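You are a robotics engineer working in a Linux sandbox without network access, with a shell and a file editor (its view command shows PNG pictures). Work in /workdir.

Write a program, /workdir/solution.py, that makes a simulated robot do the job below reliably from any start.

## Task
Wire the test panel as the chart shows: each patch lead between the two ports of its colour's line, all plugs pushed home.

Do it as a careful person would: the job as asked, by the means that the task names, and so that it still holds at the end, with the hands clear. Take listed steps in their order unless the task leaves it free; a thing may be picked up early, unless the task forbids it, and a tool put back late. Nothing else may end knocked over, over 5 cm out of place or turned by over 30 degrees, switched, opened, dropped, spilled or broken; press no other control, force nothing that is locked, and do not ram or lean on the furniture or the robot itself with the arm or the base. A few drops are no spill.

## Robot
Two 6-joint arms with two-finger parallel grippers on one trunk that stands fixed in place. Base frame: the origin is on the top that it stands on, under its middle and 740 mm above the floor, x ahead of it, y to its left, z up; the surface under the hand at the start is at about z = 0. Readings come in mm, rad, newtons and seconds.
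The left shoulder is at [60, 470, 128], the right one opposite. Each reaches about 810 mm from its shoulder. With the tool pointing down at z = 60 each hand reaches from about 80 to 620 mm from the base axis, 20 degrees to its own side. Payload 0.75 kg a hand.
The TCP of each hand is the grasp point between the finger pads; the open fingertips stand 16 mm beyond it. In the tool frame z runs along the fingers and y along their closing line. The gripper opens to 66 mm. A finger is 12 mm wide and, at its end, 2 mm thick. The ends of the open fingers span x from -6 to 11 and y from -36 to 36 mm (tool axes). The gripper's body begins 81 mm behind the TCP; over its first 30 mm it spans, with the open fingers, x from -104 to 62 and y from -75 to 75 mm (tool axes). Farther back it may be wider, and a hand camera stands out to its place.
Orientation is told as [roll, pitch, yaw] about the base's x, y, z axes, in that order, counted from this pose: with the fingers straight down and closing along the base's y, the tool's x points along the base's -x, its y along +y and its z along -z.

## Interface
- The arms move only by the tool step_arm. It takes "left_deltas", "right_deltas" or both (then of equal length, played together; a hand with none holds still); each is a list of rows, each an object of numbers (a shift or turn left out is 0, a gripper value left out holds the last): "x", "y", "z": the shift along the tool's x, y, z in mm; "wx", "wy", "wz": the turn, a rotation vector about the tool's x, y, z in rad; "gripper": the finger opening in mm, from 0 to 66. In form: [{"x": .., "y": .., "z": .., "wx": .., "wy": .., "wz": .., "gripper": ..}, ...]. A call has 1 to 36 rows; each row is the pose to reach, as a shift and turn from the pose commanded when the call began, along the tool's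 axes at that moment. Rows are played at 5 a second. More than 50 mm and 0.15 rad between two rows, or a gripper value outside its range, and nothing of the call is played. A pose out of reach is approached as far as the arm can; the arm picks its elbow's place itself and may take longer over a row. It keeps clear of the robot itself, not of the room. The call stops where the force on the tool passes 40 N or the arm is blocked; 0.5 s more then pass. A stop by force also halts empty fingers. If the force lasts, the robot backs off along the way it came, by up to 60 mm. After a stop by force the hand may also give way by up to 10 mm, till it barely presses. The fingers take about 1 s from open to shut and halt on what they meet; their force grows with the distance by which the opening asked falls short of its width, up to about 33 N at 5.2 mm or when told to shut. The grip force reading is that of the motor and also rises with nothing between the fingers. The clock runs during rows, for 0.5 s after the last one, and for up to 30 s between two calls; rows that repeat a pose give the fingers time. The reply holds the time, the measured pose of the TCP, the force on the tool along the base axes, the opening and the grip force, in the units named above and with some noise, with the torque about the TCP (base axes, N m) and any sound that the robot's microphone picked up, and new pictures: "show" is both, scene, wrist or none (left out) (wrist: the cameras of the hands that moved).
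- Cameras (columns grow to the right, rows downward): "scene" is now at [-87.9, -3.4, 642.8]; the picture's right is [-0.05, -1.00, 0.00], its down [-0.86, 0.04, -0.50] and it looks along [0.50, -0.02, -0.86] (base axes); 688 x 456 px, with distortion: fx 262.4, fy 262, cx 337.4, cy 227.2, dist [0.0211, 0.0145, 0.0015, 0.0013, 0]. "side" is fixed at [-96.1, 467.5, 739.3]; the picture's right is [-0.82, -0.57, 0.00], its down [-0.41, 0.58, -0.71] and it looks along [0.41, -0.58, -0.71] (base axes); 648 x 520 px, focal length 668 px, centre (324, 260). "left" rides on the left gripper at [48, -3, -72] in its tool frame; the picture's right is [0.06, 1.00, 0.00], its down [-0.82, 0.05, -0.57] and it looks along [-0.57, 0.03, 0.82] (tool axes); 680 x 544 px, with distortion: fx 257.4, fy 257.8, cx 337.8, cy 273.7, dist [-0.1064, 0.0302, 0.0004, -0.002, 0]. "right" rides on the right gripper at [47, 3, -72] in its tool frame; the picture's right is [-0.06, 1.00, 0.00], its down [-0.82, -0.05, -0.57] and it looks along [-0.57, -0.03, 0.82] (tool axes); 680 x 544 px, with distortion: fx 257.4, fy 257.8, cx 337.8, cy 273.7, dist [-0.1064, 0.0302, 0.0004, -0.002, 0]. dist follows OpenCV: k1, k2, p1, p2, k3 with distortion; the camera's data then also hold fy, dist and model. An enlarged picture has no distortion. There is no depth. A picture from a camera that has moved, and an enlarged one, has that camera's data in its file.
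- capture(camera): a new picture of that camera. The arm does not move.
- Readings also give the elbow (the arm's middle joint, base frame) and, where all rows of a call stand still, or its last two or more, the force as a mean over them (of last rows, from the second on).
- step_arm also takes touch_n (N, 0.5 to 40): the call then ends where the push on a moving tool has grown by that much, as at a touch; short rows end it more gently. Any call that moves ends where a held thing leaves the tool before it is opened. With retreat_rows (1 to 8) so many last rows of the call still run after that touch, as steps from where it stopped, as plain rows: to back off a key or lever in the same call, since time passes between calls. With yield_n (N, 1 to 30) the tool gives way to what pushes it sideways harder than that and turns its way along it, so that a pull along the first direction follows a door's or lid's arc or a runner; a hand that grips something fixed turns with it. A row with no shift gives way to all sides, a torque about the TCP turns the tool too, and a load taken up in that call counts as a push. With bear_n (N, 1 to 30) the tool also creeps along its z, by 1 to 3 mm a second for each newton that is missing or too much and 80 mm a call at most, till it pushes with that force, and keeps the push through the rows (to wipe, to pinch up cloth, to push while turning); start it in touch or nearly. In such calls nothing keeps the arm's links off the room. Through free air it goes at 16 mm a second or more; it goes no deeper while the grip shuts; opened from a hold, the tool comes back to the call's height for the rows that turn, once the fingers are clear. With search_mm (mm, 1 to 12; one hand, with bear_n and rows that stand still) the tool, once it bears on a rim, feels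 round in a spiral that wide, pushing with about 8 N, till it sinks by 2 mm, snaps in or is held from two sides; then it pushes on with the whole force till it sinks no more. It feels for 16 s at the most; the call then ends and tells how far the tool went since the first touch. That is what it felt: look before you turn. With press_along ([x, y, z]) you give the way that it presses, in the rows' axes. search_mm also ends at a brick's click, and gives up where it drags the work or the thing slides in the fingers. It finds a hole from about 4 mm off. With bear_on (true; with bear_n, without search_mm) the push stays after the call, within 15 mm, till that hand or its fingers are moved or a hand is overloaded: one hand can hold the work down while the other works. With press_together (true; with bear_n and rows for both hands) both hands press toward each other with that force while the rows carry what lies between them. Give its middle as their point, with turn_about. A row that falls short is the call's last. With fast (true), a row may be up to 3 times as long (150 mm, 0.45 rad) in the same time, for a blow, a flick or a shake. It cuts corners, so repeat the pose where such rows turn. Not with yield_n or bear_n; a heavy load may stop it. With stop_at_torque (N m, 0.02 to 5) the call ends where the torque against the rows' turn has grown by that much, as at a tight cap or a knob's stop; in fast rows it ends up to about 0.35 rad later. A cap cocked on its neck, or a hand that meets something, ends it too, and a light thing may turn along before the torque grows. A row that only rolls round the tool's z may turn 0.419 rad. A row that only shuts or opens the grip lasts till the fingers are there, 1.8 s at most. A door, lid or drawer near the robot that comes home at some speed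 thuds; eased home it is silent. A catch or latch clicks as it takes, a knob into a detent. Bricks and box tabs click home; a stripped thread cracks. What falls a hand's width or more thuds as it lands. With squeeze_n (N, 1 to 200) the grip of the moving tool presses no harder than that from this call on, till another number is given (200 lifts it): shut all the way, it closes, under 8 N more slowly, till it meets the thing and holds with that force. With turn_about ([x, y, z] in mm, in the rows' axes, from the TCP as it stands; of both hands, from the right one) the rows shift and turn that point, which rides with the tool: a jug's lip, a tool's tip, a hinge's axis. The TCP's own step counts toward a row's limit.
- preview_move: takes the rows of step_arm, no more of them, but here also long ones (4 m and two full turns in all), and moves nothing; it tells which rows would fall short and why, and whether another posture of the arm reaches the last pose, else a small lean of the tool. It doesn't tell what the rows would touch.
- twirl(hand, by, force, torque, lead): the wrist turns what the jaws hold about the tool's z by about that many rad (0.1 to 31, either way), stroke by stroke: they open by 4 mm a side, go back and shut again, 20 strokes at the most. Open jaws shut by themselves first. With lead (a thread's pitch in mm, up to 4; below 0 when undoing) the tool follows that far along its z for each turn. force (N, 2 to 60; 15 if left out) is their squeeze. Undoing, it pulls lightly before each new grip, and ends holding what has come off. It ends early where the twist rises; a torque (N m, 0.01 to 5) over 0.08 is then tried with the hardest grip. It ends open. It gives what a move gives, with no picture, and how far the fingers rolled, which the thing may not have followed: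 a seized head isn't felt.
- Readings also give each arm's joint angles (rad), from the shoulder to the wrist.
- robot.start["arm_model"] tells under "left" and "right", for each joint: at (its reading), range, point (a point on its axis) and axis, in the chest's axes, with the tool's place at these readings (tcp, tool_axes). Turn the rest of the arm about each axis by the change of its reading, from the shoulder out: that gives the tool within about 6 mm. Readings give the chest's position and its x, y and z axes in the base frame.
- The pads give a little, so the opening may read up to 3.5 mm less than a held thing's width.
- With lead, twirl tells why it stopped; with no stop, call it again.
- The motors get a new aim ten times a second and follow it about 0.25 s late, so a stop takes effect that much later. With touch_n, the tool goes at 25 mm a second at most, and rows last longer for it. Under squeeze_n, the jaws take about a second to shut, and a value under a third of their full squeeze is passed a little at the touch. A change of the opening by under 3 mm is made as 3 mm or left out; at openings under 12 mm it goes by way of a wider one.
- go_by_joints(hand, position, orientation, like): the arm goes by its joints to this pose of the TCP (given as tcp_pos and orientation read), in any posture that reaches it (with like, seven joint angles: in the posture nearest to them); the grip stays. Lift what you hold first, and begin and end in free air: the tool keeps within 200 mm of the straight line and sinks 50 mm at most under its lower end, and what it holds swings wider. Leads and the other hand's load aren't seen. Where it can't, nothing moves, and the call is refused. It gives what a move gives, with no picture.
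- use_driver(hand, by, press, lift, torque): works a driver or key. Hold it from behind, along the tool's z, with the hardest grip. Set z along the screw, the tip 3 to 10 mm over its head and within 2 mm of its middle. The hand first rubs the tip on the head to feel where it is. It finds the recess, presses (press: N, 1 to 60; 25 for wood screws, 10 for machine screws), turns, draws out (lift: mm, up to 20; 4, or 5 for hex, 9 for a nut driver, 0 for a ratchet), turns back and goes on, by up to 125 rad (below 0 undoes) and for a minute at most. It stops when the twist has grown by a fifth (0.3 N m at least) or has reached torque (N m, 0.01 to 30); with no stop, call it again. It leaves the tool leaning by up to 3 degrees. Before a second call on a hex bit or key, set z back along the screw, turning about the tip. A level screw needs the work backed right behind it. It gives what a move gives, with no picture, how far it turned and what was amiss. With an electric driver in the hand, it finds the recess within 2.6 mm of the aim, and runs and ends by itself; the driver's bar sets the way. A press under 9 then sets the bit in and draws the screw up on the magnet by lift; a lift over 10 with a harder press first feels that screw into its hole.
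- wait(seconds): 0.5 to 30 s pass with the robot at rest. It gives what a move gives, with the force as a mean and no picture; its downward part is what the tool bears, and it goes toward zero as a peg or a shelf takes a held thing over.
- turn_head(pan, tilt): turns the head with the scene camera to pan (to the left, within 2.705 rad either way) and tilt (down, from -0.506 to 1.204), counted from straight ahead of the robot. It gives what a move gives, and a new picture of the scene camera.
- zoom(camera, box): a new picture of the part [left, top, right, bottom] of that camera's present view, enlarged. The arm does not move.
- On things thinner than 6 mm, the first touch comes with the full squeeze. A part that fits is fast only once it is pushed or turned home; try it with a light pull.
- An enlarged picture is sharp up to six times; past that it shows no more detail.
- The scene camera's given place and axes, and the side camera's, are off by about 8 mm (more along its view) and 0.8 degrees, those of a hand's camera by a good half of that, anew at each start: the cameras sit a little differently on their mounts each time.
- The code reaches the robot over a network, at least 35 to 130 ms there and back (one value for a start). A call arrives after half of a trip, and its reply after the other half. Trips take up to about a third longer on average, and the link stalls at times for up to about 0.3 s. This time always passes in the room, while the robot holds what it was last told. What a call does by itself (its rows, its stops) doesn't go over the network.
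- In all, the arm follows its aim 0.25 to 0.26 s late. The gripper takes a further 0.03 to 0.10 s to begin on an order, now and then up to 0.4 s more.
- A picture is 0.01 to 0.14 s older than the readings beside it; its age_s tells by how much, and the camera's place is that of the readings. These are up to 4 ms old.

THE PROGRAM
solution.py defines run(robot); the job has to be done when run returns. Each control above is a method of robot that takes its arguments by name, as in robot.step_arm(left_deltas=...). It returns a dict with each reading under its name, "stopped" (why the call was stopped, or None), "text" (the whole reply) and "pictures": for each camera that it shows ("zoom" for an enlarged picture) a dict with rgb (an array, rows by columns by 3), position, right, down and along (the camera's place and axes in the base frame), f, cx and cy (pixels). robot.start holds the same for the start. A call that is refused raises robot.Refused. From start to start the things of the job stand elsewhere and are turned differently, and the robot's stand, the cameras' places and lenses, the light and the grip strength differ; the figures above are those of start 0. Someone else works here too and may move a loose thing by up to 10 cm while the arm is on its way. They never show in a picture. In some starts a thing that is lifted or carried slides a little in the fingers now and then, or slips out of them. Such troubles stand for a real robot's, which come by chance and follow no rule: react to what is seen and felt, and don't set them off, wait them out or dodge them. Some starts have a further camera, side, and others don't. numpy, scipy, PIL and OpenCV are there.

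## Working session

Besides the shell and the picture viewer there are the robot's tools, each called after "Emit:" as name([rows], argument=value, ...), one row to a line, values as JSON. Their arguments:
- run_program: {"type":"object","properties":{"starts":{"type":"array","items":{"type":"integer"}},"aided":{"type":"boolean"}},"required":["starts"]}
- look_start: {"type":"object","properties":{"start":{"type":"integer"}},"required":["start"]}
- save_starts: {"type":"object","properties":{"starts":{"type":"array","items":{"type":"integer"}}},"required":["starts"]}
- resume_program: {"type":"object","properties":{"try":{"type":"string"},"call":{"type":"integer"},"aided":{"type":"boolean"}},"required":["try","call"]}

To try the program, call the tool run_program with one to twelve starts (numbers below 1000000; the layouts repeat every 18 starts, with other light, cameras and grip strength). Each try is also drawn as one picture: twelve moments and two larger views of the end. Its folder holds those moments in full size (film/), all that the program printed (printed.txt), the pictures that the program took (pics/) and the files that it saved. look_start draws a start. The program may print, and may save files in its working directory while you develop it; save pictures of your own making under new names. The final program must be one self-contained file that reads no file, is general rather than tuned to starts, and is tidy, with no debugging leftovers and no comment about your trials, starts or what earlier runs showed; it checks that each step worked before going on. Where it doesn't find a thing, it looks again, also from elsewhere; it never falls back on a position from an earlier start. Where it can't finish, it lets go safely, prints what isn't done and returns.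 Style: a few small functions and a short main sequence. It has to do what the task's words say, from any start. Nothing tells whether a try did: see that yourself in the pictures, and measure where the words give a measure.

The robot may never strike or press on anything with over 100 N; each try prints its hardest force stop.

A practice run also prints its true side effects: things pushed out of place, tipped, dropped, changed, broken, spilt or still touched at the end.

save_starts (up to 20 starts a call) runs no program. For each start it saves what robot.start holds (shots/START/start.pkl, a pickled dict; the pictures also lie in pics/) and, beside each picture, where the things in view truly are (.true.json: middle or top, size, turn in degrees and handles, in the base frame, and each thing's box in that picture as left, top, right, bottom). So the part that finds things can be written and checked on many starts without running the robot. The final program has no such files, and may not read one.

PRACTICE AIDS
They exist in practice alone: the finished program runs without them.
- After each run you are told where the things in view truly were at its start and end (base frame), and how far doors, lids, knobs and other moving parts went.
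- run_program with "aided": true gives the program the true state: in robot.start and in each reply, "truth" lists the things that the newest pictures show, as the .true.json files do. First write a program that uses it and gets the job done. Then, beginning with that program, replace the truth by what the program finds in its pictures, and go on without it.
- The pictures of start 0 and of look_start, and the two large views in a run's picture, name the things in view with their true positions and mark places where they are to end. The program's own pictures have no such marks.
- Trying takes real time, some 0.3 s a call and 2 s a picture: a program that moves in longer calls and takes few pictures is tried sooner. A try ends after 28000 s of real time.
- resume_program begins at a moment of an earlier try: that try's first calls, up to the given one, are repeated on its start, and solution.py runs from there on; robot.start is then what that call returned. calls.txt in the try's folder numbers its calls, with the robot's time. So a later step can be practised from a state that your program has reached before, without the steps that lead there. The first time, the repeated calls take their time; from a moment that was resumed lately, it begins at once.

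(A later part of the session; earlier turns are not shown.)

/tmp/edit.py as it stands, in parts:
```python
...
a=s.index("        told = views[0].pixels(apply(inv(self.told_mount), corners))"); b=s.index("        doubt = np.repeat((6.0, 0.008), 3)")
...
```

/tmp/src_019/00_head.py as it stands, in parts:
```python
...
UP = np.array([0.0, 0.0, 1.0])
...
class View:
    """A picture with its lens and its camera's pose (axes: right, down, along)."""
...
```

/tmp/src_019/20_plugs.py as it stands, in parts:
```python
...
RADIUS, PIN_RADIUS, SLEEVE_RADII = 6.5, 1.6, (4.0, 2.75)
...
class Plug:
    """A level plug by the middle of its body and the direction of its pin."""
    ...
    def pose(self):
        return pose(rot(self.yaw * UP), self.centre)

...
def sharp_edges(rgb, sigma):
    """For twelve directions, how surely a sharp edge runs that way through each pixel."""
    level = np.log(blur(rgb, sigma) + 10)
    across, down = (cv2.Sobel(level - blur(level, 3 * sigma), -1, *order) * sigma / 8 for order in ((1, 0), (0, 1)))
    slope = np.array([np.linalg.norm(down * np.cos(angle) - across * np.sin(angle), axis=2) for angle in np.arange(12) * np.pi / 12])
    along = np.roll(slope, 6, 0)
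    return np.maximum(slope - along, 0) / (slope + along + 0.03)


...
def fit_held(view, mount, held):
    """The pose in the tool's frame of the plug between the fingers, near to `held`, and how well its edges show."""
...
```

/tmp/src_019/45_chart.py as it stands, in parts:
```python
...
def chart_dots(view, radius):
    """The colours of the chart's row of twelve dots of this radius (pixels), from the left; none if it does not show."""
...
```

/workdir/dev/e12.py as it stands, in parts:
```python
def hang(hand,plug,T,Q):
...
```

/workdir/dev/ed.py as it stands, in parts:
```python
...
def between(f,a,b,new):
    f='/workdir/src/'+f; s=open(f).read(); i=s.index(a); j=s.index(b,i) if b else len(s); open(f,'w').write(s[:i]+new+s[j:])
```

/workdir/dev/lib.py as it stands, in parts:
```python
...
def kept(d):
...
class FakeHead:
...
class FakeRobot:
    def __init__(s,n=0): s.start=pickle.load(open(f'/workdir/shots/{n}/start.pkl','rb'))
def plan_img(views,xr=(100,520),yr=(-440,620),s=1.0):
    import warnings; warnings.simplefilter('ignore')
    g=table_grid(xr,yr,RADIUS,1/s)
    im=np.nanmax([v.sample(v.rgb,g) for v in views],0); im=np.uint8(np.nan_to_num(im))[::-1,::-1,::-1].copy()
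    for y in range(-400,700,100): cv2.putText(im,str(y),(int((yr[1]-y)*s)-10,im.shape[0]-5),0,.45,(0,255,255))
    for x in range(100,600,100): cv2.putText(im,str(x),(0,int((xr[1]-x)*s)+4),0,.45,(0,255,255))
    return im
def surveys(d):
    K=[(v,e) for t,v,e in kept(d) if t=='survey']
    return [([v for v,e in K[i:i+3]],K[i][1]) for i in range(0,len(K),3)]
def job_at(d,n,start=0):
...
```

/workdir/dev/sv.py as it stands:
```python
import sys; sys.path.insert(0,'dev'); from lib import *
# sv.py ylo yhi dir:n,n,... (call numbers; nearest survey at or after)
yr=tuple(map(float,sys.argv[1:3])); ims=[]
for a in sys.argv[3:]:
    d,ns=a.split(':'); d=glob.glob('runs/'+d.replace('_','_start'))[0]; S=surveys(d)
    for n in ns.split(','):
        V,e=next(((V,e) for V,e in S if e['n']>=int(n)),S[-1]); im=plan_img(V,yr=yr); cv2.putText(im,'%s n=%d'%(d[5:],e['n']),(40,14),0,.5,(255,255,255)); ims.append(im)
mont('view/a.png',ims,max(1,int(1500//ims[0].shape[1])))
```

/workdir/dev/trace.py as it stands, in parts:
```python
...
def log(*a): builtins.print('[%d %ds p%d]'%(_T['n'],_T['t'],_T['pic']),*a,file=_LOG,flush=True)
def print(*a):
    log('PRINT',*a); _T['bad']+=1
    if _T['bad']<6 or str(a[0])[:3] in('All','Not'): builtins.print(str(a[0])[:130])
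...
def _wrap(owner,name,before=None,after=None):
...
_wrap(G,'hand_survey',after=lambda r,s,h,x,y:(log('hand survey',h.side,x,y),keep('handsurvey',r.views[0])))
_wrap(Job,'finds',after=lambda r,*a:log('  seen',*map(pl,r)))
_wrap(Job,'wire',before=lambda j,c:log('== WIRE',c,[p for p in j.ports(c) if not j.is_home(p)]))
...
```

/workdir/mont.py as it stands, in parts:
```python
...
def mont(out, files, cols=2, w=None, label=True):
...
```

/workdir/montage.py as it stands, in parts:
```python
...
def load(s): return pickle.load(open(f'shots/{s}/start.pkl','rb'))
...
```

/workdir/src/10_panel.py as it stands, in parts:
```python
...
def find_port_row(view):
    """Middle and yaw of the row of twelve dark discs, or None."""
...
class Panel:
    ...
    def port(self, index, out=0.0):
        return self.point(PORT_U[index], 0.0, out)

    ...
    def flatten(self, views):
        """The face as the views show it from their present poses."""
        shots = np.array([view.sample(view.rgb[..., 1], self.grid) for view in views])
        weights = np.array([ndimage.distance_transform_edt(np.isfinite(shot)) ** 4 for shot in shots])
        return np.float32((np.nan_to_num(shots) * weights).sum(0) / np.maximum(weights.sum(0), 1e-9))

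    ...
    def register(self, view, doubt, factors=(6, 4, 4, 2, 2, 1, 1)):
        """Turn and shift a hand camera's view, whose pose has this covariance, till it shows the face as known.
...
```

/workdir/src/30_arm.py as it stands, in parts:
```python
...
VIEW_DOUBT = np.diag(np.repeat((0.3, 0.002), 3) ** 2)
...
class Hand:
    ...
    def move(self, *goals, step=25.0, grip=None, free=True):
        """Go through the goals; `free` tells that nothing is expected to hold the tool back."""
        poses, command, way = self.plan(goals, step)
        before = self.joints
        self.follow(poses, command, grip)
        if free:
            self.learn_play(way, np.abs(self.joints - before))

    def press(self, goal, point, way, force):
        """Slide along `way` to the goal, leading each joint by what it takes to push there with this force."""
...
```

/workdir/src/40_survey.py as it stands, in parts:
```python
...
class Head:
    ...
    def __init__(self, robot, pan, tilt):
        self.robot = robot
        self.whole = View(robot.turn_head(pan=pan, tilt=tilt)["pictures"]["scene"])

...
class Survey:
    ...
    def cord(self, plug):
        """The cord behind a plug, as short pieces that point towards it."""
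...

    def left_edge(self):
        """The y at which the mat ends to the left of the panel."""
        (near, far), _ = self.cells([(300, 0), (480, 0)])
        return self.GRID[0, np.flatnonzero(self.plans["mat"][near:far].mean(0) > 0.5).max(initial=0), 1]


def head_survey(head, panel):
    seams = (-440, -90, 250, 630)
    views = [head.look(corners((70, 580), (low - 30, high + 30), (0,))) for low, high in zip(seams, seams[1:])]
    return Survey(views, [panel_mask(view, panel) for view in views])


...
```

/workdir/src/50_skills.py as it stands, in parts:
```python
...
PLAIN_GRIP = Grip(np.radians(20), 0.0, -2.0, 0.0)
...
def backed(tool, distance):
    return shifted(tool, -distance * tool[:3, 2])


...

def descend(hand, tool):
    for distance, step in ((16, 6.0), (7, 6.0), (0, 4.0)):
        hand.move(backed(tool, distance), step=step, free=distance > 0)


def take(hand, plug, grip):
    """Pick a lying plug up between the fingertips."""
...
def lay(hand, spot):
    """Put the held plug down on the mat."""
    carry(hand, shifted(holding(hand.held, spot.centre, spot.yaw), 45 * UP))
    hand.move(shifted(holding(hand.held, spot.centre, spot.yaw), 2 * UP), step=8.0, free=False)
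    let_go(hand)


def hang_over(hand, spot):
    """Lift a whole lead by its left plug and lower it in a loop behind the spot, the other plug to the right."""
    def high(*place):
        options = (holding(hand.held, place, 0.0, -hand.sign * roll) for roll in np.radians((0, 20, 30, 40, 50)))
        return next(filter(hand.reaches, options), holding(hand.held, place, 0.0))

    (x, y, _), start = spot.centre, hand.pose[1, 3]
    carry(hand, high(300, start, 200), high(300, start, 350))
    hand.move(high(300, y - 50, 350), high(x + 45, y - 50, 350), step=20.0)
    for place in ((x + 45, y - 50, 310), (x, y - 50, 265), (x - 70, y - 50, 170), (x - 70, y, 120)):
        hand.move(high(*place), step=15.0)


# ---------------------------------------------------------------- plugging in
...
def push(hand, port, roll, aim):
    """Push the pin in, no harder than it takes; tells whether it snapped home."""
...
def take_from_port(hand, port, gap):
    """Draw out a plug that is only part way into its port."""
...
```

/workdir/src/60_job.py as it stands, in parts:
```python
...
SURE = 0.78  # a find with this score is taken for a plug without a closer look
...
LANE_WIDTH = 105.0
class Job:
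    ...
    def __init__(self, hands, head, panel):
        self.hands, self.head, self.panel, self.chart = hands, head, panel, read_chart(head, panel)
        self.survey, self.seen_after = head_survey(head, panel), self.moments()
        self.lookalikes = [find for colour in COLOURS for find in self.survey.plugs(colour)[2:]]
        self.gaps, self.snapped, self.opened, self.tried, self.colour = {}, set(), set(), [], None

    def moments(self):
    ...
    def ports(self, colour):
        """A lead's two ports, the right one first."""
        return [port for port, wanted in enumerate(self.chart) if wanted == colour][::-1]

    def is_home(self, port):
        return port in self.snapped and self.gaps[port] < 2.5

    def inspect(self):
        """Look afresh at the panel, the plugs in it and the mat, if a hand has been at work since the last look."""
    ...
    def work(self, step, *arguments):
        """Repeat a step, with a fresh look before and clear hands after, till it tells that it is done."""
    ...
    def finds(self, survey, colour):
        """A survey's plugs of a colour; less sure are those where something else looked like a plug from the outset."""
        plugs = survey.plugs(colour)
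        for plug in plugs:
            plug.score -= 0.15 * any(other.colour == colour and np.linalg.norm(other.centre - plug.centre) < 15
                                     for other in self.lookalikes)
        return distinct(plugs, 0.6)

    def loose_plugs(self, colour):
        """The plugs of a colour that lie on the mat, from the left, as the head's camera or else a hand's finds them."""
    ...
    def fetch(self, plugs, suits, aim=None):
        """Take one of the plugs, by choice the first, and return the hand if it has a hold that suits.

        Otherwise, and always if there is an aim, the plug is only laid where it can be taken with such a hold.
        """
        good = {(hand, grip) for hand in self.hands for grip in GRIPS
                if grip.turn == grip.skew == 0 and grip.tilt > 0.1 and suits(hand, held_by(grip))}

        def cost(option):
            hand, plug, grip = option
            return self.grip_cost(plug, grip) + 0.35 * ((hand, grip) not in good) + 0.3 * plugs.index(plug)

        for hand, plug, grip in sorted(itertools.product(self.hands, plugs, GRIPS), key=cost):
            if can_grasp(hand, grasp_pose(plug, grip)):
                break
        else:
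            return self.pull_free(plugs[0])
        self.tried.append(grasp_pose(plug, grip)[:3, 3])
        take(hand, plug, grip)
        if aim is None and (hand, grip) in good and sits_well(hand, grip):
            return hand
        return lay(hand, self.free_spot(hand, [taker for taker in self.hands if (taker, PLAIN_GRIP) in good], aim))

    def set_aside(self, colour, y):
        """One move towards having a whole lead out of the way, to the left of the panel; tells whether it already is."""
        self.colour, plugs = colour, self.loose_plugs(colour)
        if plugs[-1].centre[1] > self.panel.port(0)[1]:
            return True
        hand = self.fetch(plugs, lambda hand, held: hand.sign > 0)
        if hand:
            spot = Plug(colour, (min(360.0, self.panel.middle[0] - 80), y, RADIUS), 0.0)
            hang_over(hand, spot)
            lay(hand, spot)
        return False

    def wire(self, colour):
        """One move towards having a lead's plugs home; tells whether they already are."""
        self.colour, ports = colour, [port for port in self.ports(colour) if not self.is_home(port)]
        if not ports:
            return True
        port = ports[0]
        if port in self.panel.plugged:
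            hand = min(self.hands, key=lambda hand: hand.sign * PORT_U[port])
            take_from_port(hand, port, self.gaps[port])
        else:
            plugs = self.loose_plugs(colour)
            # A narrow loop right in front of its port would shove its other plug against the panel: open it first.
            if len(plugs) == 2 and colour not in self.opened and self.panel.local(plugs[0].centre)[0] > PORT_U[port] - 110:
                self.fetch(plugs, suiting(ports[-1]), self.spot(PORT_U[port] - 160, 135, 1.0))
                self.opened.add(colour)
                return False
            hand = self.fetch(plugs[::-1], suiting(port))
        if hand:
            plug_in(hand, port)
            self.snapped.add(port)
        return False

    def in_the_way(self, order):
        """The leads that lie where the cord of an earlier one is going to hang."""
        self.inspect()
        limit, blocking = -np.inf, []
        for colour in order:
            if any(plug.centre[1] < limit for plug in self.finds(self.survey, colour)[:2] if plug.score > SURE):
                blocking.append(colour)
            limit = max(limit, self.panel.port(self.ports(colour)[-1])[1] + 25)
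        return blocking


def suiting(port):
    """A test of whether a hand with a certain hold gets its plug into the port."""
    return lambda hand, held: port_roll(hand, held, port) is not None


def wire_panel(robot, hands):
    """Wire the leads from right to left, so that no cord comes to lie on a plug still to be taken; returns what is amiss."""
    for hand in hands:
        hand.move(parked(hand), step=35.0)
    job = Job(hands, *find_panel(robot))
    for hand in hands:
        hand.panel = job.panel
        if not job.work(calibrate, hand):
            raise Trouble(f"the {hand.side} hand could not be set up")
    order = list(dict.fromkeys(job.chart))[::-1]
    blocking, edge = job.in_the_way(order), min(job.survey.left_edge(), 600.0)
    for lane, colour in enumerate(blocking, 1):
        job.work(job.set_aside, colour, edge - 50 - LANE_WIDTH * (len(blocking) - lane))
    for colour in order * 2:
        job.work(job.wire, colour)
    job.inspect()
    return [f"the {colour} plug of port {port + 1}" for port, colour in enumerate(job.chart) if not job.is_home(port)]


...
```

View /workdir/view/a.png

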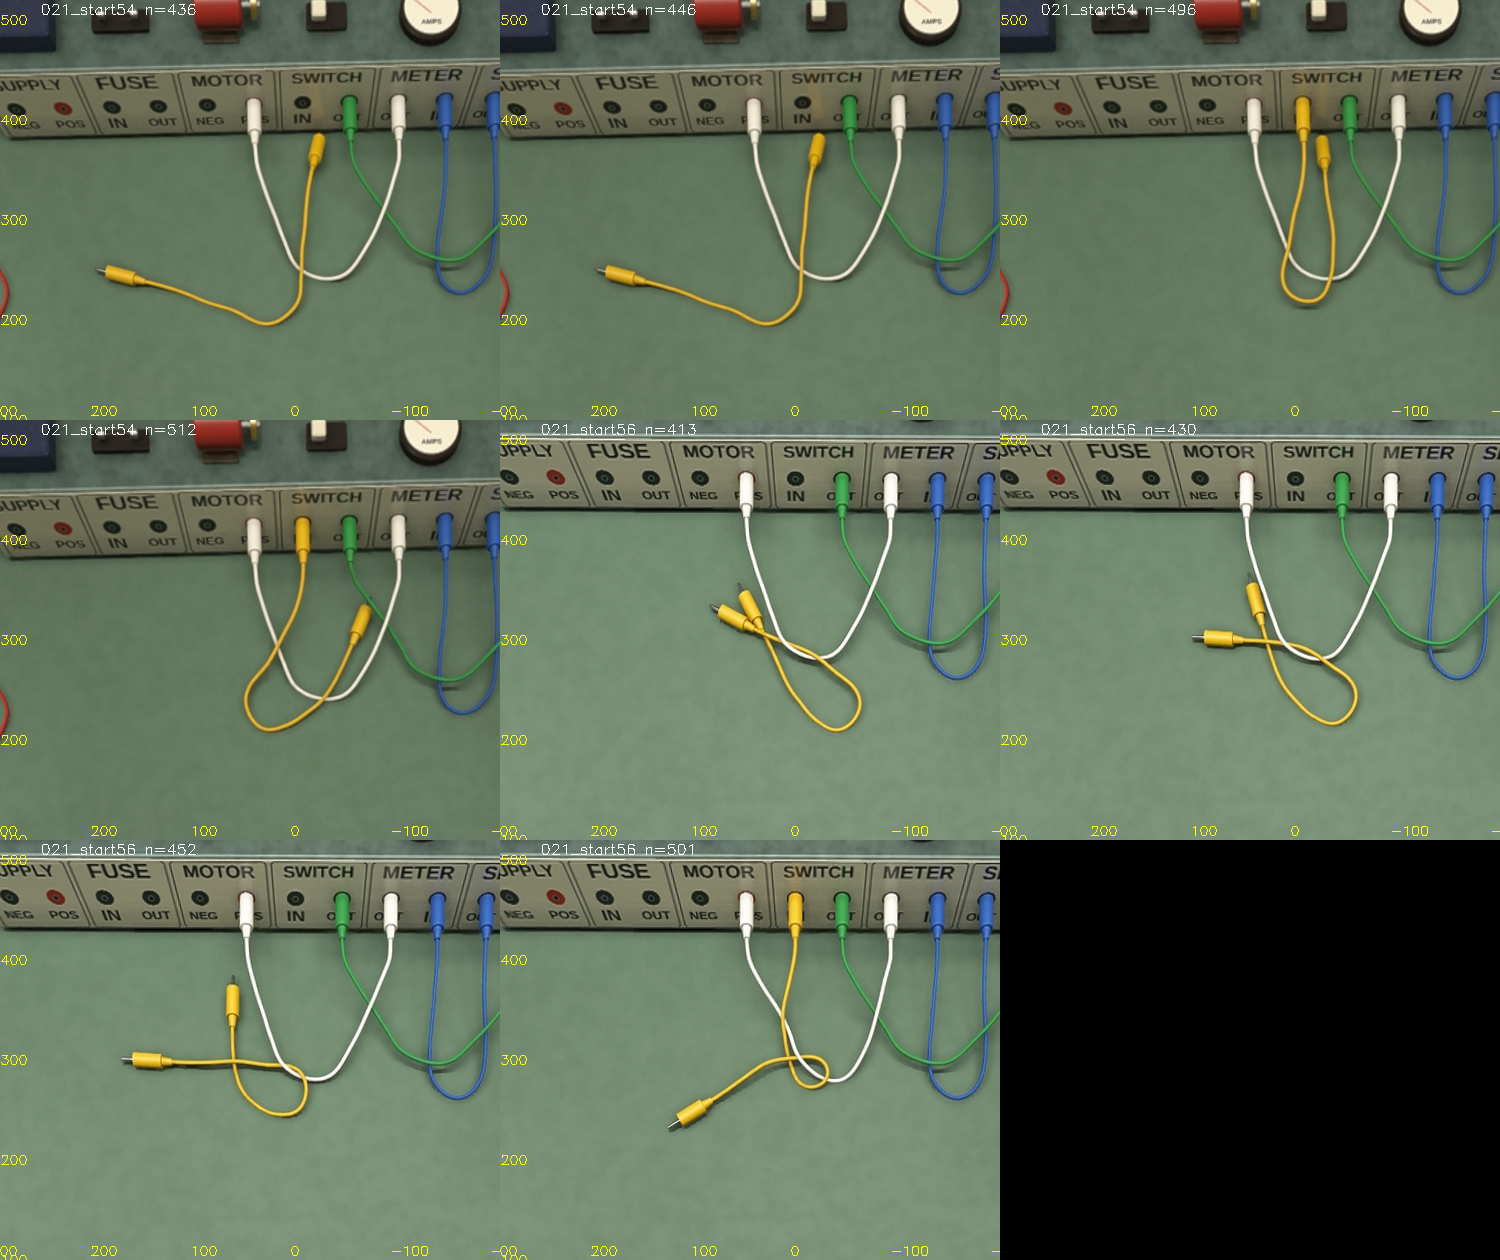

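```bash
cd /workdir && grep -hE "take|lay" runs/021_start54/log.txt | cut -c1-90 | head -14;  grep -hE "take|lay" runs/021_start56/log.txt | cut -c1-90 | head -14; python3 dev/sv.py -200 300 021_54:0,120,290,330,380,430 021_56:0,100,270,300,350,410
```

```text
[51 47s p37]   take left red(316,-29,-10|0.98) [20.  0.  0.] -2.0
[68 83s p40]   lay left red(309,374,0|0.00)
[78 95s p44]   take right black(322,-149,-14|0.97) [20.  0.  0.] -2.0
[88 112s p46]   lay right black(307,-102,-27|0.00)
[98 124s p50]   take left black(306,-102,-21|0.98) [20.  0.  0.] -2.0
[115 162s p53]   lay left black(309,479,0|0.00)
[125 174s p57]   take right blue(403,-332,-13|0.97) [20.  0.  0.] -2.0
[135 189s p59]   lay right blue(305,-57,59|0.00)
[145 207s p63]   take right blue(350,-237,-26|0.98) [28.  0.  0.] -2.0
[191 257s p79]   take right blue(296,-60,49|0.99) [20.  0.  0.] -2.0
[238 311s p95]   take right green(333,26,50|0.98) [20.  0.  0.] -2.0
[286 366s p111]   take right green(273,-31,74|0.96) [20.  0.  0.] -2.0
[337 425s p128]   take left white(329,98,4|0.98) [20.  0.  0.] -2.0
[387 482s p145]   take left white(297,136,59|0.98) [20.  0.  0.] -2.0
[51 47s p37]   take left red(347,2,0|0.97) [20.  0.  0.] -2.0
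[68 84s p40]   lay left red(351,410,0|0.00)
[78 96s p44]   take left black(322,-80,2|0.98) [20.  0.  0.] -2.0
[95 133s p47]   lay left black(351,515,0|0.00)
[105 145s p51]   take right blue(281,-184,17|0.98) [20.  0.  0.] -2.0
[115 161s p53]   lay right blue(300,-18,57|0.00)
[125 176s p57]   take right blue(306,-227,-34|0.98) [20.  0.  0.] -2.0
[175 231s p73]   take right blue(301,-22,66|0.97) [20.  0.  0.] -2.0
[222 286s p89]   take right green(375,35,-3|0.98) [20.  0.  0.] -2.0
[269 339s p105]   take right green(324,-20,67|0.95) [20.  0.  0.] -2.0
[319 398s p122]   take left white(377,152,10|0.98) [20.  0.  0.] -2.0
[365 451s p139]   take left white(334,161,68|0.96) [20.  0.  0.] -2.0
[413 506s p156]   take left yellow(319,59,69|0.91) [20.  0.  0.] 2.0
[430 530s p164]   take left yellow(300,79,85|0.94) [20.  0.  0.] -2.0
```

View /workdir/view/a.png

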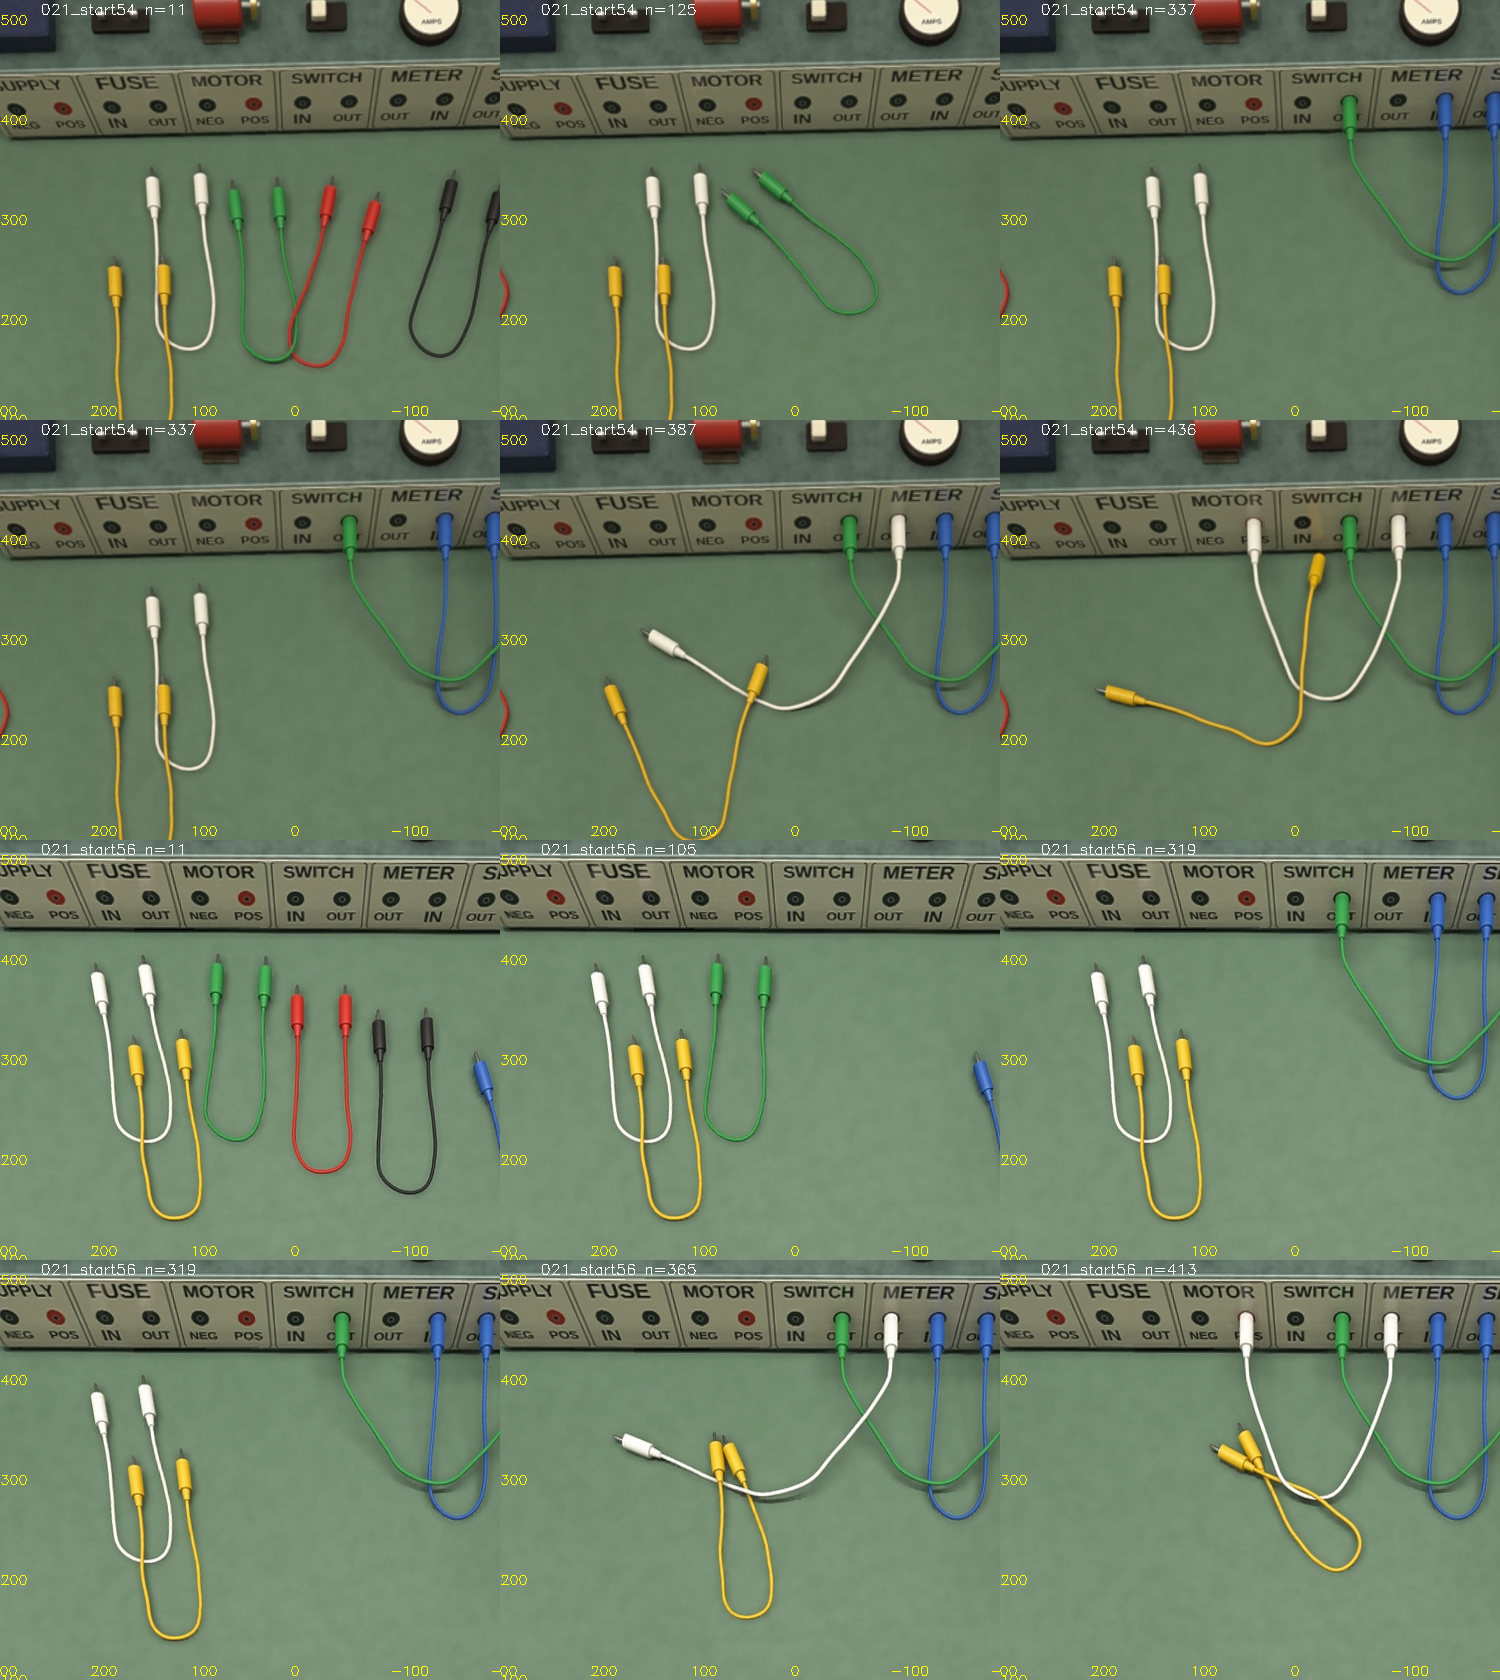

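```bash
cd /workdir && cat dev/layouts.py | head -20; ls shots | tr '\n' ' '; cat > dev/t9.py <<'E'
import sys; sys.path.insert(0,'dev'); from lib import *
ims=[]
for n in range(18):
    st=pickle.load(open(f'shots/{n}/start.pkl','rb')); v=View(st['pictures']['scene'])
    im=plan_img([v],xr=(70,480),yr=(-400,420),s=.6); cv2.putText(im,str(n),(40,14),0,.5,(255,255,255)); ims.append(im)
mont('view/a.png',ims,3)
E
python3 dev/t9.py
```

```text
import json,sys
sys.path.insert(0,'dev'); from lib import *
def truth(s):
    out={}
    for cam in ('scene','side','left','right'):
        try: t=json.load(open(f'shots/{s}/pics/000_{cam}.true.json'))
        except Exception: continue
        t=t if isinstance(t,list) else t.get('things',t)
        for x in t: out[(x['name'],tuple(x.get('centre',x.get('top',[0,0,0]))))]=x
    return list(out.values())
if __name__=='__main__':
  names=set()
  for s in range(18):
    T=truth(s); line=''
    for c in ('yellow','white','green','red','black','blue'):
        P=sorted([x for x in T if x['name']==c+' panel plug'],key=lambda x:-x['centre'][1])
        line+=c[:3]+' '+' '.join(f"({p['centre'][0]:.0f},{p['centre'][1]:.0f},{p['yaw']+90:.0f})" for p in P)+' '
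    print(s,line); names|={x['name'] for x in T}
  print(names)
0 1 10 11 12 13 14 15 16 17 2 3 4 5 6 7 8 9 
```

View /workdir/view/a.png

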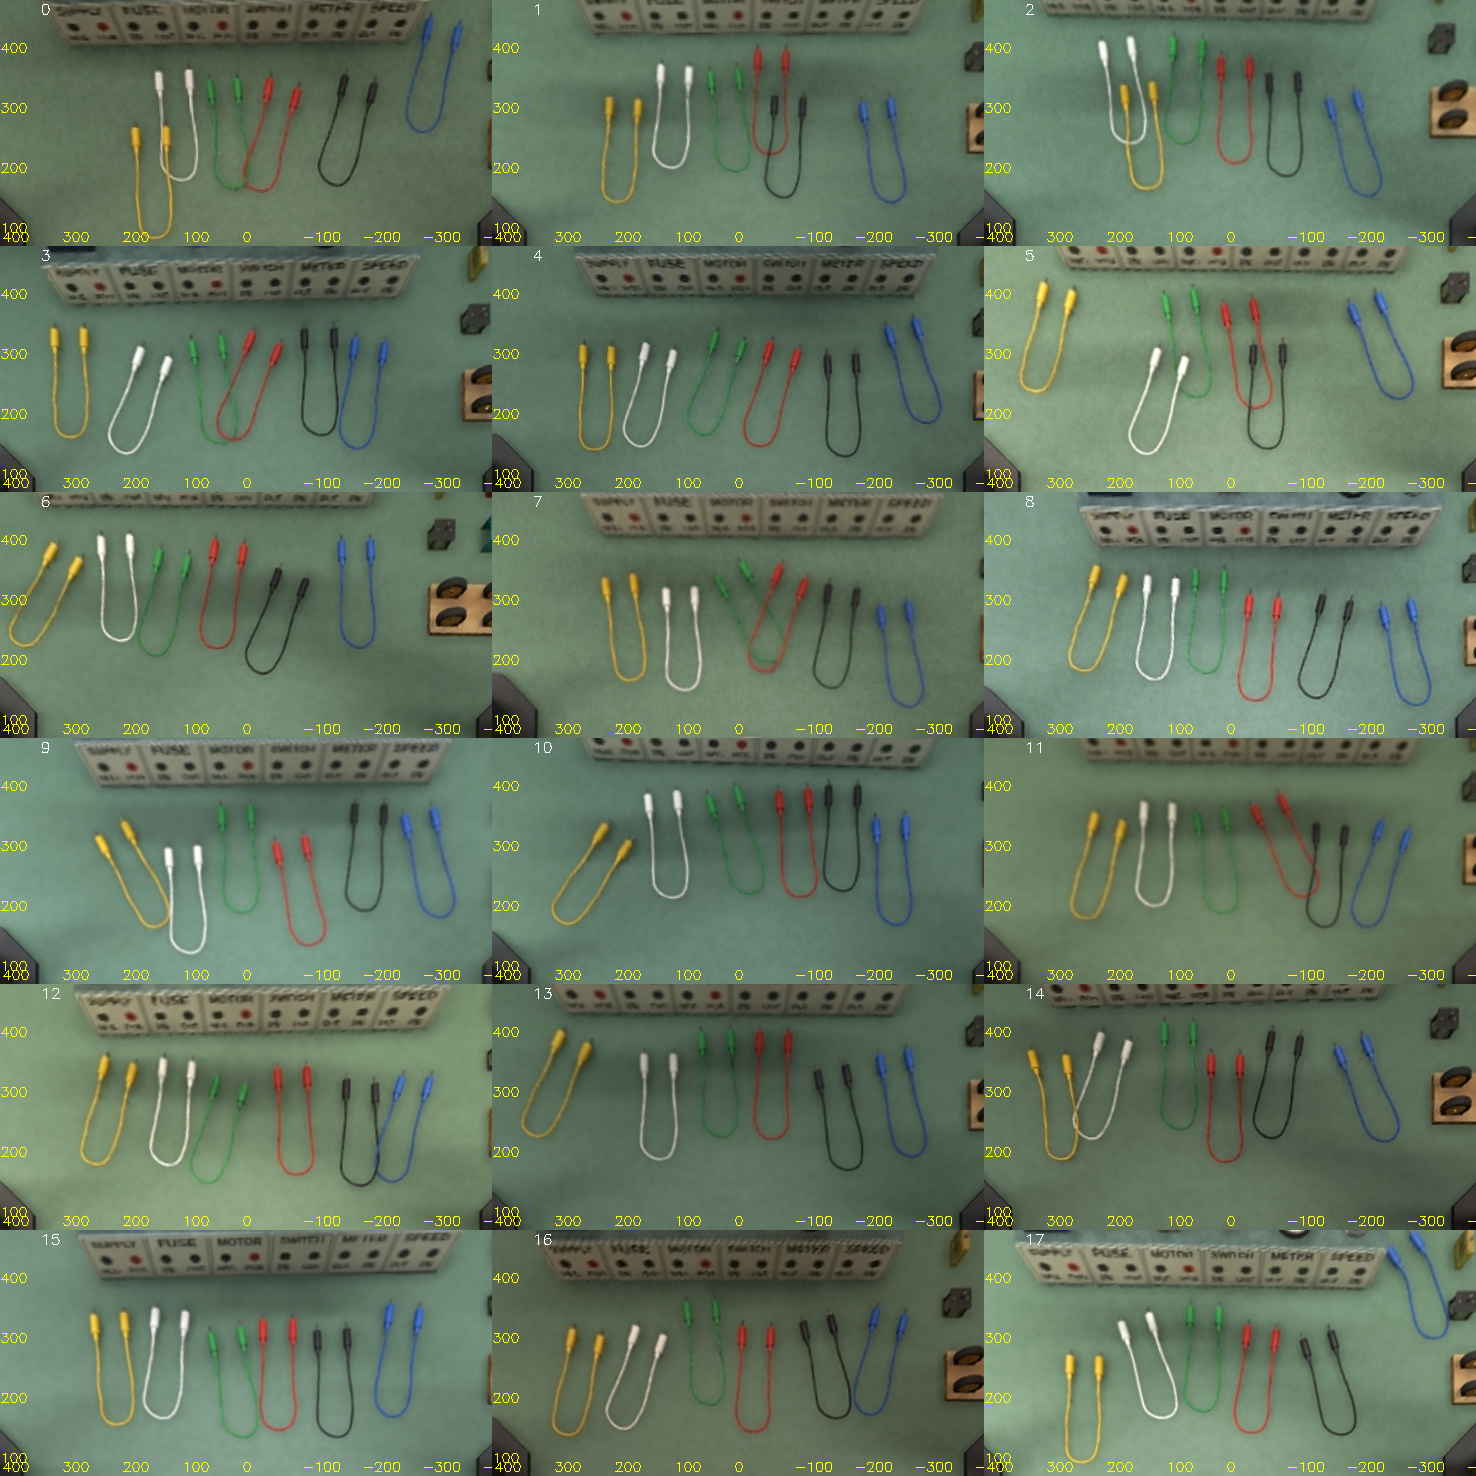

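```bash
cd /workdir && python3 - <<'E'
import sys; sys.path.insert(0,'dev'); from lib import *
ims=[]
for d,ns in (('018_start19',(0,70,110)),('019_start41',(0,70,100,300))):
    S=surveys('runs/'+d)
    for n in ns:
        V,e=next((V,e) for V,e in S if e['n']>=n); im=plan_img(V,xr=(110,420),yr=(-150,200 if n==0 else 560),s=1.7 if n==0 else .84); cv2.putText(im,'%s %d'%(d,e['n']),(40,14),0,.5,(255,255,255)); ims.append(im)
a=np.vstack([cv2.resize(i,(595,263)) for i in ims[1:3]]); b=np.vstack([cv2.resize(i,(595,263)) for i in ims[4:7:2]])
cv2.imwrite('view/a.png',np.vstack([np.hstack([ims[0][:526,:595],a]),np.hstack([ims[3][:526,:595],b])]))
E
```

```text
(no output)
```

View /workdir/view/a.png

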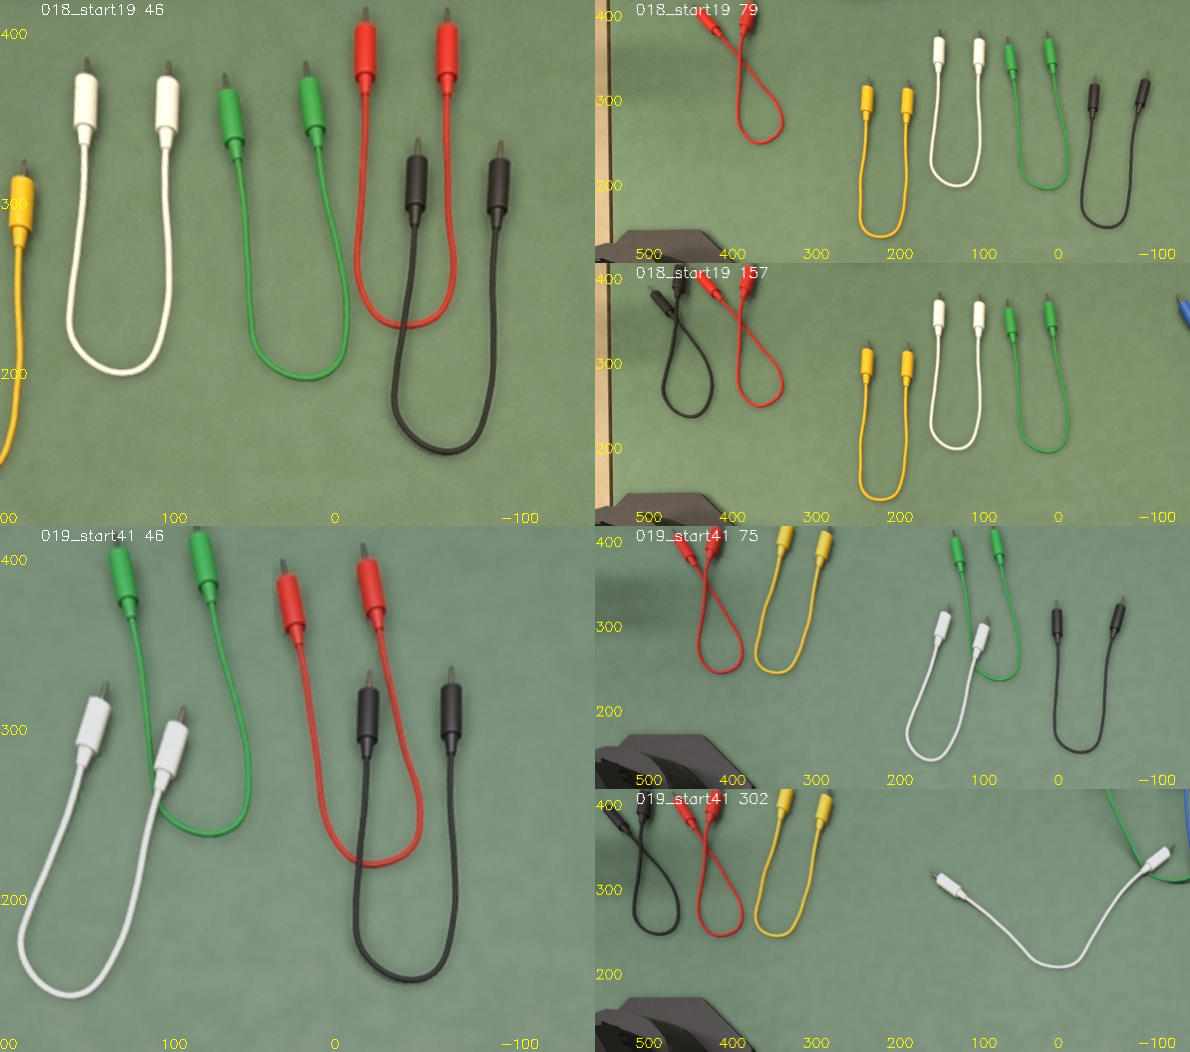

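```bash
cd /workdir && python3 - <<'E'
import sys; sys.path.insert(0,'dev'); from ed import *
sub('50_skills.py','''def descend(hand, tool):
    for distance, step in ((16, 6.0), (7, 6.0), (0, 4.0)):
        hand.move(backed(tool, distance), step=step, free=distance > 0)
''','''def descend(hand, tool):
    """Come down along the fingers, and take the weight off their tips if they have met the mat."""
    for distance, step in ((16, 6.0), (7, 6.0), (-0.5, 4.0)):
        hand.move(backed(tool, distance), step=step, free=distance > 0)
    hand.press(hand.pose, tool[:3, 3], UP, -3.0)
''')
sub('20_plugs.py','''    slope = np.array([np.linalg.norm(down * np.cos(angle) - across * np.sin(angle), axis=2) for angle in np.arange(12) * np.pi / 12])
''','''    angles = np.float32(np.arange(12) * np.pi / 12)
    slope = np.array([np.linalg.norm(down * np.cos(angle) - across * np.sin(angle), axis=2) for angle in angles])
''')
sub('20_plugs.py','*order) * sigma / 8 for','*order, scale=sigma / 8) for')
sub('40_survey.py','''    def left_edge(self):''','''    def loop(self, plugs):
        """The convex outline (x, y) of a lead's plugs and cord."""
        points = [piece.centre[:2] for plug in plugs for piece in (plug, *self.cord(plug))]
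        return cv2.convexHull(np.float32(points))[:, 0]

    def left_edge(self):''')
sub('60_job.py','grip.tilt > 0.1 and','grip.tilt >= PLAIN_GRIP.tilt and')
sub('60_job.py','''        return port in self.snapped and self.gaps[port] < 2.5
''','''        """Whether the port's plug snapped in and is seen close to the face; a doubtful gap earns it a second push."""
        return port in self.snapped and self.gaps[port] < (2.5 if port in self.redone else 1.6)
''')
sub('60_job.py','''        self.gaps, self.snapped, self.opened, self.tried, self.colour = {}, set(), set(), [], None
''','''        self.colour, self.gaps, self.tried = None, {}, []
        self.snapped, self.redone, self.opened = set(), set(), set()
''')
sub('60_job.py','''            take_from_port(hand, port, self.gaps[port])
''','''            self.snapped.discard(port)
            take_from_port(hand, port, self.gaps[port])
            self.redone.add(port)
''')
between('60_job.py','    def set_aside(','    def wire(','''    def set_aside(self, colour, beyond, y):
        """One move towards having a whole lead at y, or anyhow to the left of `beyond`; tells whether it already is."""
        self.colour, plugs = colour, self.loose_plugs(colour)
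        if plugs[-1].centre[1] > beyond:
            return True
        hand = self.fetch(plugs, lambda hand, held: hand.sign > 0)
        if hand:
            x = 355.0 if y > self.panel.port(0)[1] + 110 else max(300.0, self.panel.middle[0] - 100)
            hang_over(hand, Plug(colour, (x, y, RADIUS), 0.0))
        return False

''')
sub('50_skills.py','''        hand.move(high(*place), step=15.0)
''','''        hand.move(high(*place), step=15.0)
    lay(hand, spot)
''')
between('60_job.py','    def in_the_way(','def suiting','''    def sure_plugs(self, colour):
        self.inspect()
        return [plug for plug in self.finds(self.survey, colour)[:2] if plug.score > SURE]

    def clear_the_way(self, order):
        """Set aside, in lanes beside the panel, the leads that lie where the cord of an earlier one is going to hang."""
        limit, blocking = -np.inf, []
        for colour in order:
            if any(plug.centre[1] < limit for plug in self.sure_plugs(colour)):
                blocking.append(colour)
            limit = max(limit, self.panel.port(self.ports(colour)[-1])[1] + 25)
        edge = min(self.survey.left_edge(), 600.0)
        for lane, colour in enumerate(blocking, 1):
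            self.work(self.set_aside, colour, self.panel.port(0)[1], edge - 50 - LANE_WIDTH * (len(blocking) - lane))

    def clear_the_loop(self, colour, others):
        """Set aside the leads with a plug in this one's loop, which would drag them along."""
        for other in others:
            plugs = self.sure_plugs(colour)
            if len(plugs) == 2:
                loop = self.survey.loop(plugs)
                if any(cv2.pointPolygonTest(loop, plug.centre[:2].tolist(), True) > 0 for plug in self.sure_plugs(other)):
                    if loop[:, 1].max() < self.panel.port(0)[1]:
                        self.work(self.set_aside, other, loop[:, 1].max(), loop[:, 1].max() + 95)


''')
between('60_job.py','    blocking, edge = job','    job.inspect()\n    return [f','''    job.clear_the_way(order)
    for index, colour in enumerate(order):
        job.clear_the_loop(colour, order[index + 1:])
        job.work(job.wire, colour)
    for colour in order:
        job.work(job.wire, colour)
''')
s=open('dev/trace.py').read()
s+='''
def _f(h): return np.array(h.reading[h.side+'_wrist_force'])
_dsc=descend
def descend(h,t):
    _p=h.press; 
    def p(*a): log('   down',h.side,'z %.1f'%(h.pose[2,3]-t[2,3]),_f(h)); _p(*a); log('   eased z %.1f'%(h.pose[2,3]-t[2,3]),_f(h))
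    h.press=p
    try: _dsc(h,t)
    finally: del h.press
'''
s=s.replace("_wrap(Job,'finds',after=lambda r,*a:log('  seen',*map(pl,r)))","_wrap(Job,'loose_plugs',after=lambda r,*a:log('  seen',*map(pl,r)))")
open('dev/trace.py','w').write(s)
E
cat > dev/t10.py <<'E'
import sys,tracemalloc; sys.path.insert(0,'dev'); from lib import *
order='blue green white yellow red black'.split()
for d,n in (('021_54',120),('021_56',100),('019_41',100),('019_50',100),('021_57',100),('021_60',100),('021_64',100)):
    J=job_at(d,n); J.inspect=lambda:0; J.work=lambda f,*a:print('  aside',a); print(d); t=time.time()
    for i,c in enumerate(order): J.clear_the_loop(c,order[i+1:])
print(time.time()-t)
A=kept('runs/021_start57'); P=J.panel
tracemalloc.start()
def pk(n,f): tracemalloc.reset_peak(); t=time.time(); f(); print(n,[x//10**6 for x in tracemalloc.get_traced_memory()],round(time.time()-t,2))
v,e=[(v,e) for t,v,e in A if t=='held'][0]; pk('held',lambda:fit_held(v,e['mount'],e['before']))
V,e=surveys('runs/021_start57')[0]; pk('survey',lambda:head_survey(FakeHead(V),P))
P=[v for t,v,e in A if t=='panel'][0]; pk('reg',lambda:P.register(V[1],VIEW_DOUBT)); pk('flat',lambda:P.flatten(V))
pk('row',lambda:find_port_row(V[1])); pk('chart',lambda:chart_dots(V[1],8))
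E
python3 dev/t10.py
```

```text
021_54
  aside ('yellow', np.float32(146.39932), np.float32(241.39932))
021_56
  aside ('yellow', np.float32(199.75098), np.float32(294.75098))
019_41
  aside ('white', np.float32(126.73456), np.float32(221.73456))
019_50
021_57
021_60
021_64
4.693114757537842
held [0, 102] 0.38
survey [2, 91] 0.35
reg [2, 82] 0.17
flat [2, 29] 0.05
row [2, 27] 0.03
chart [2, 46] 0.16
```

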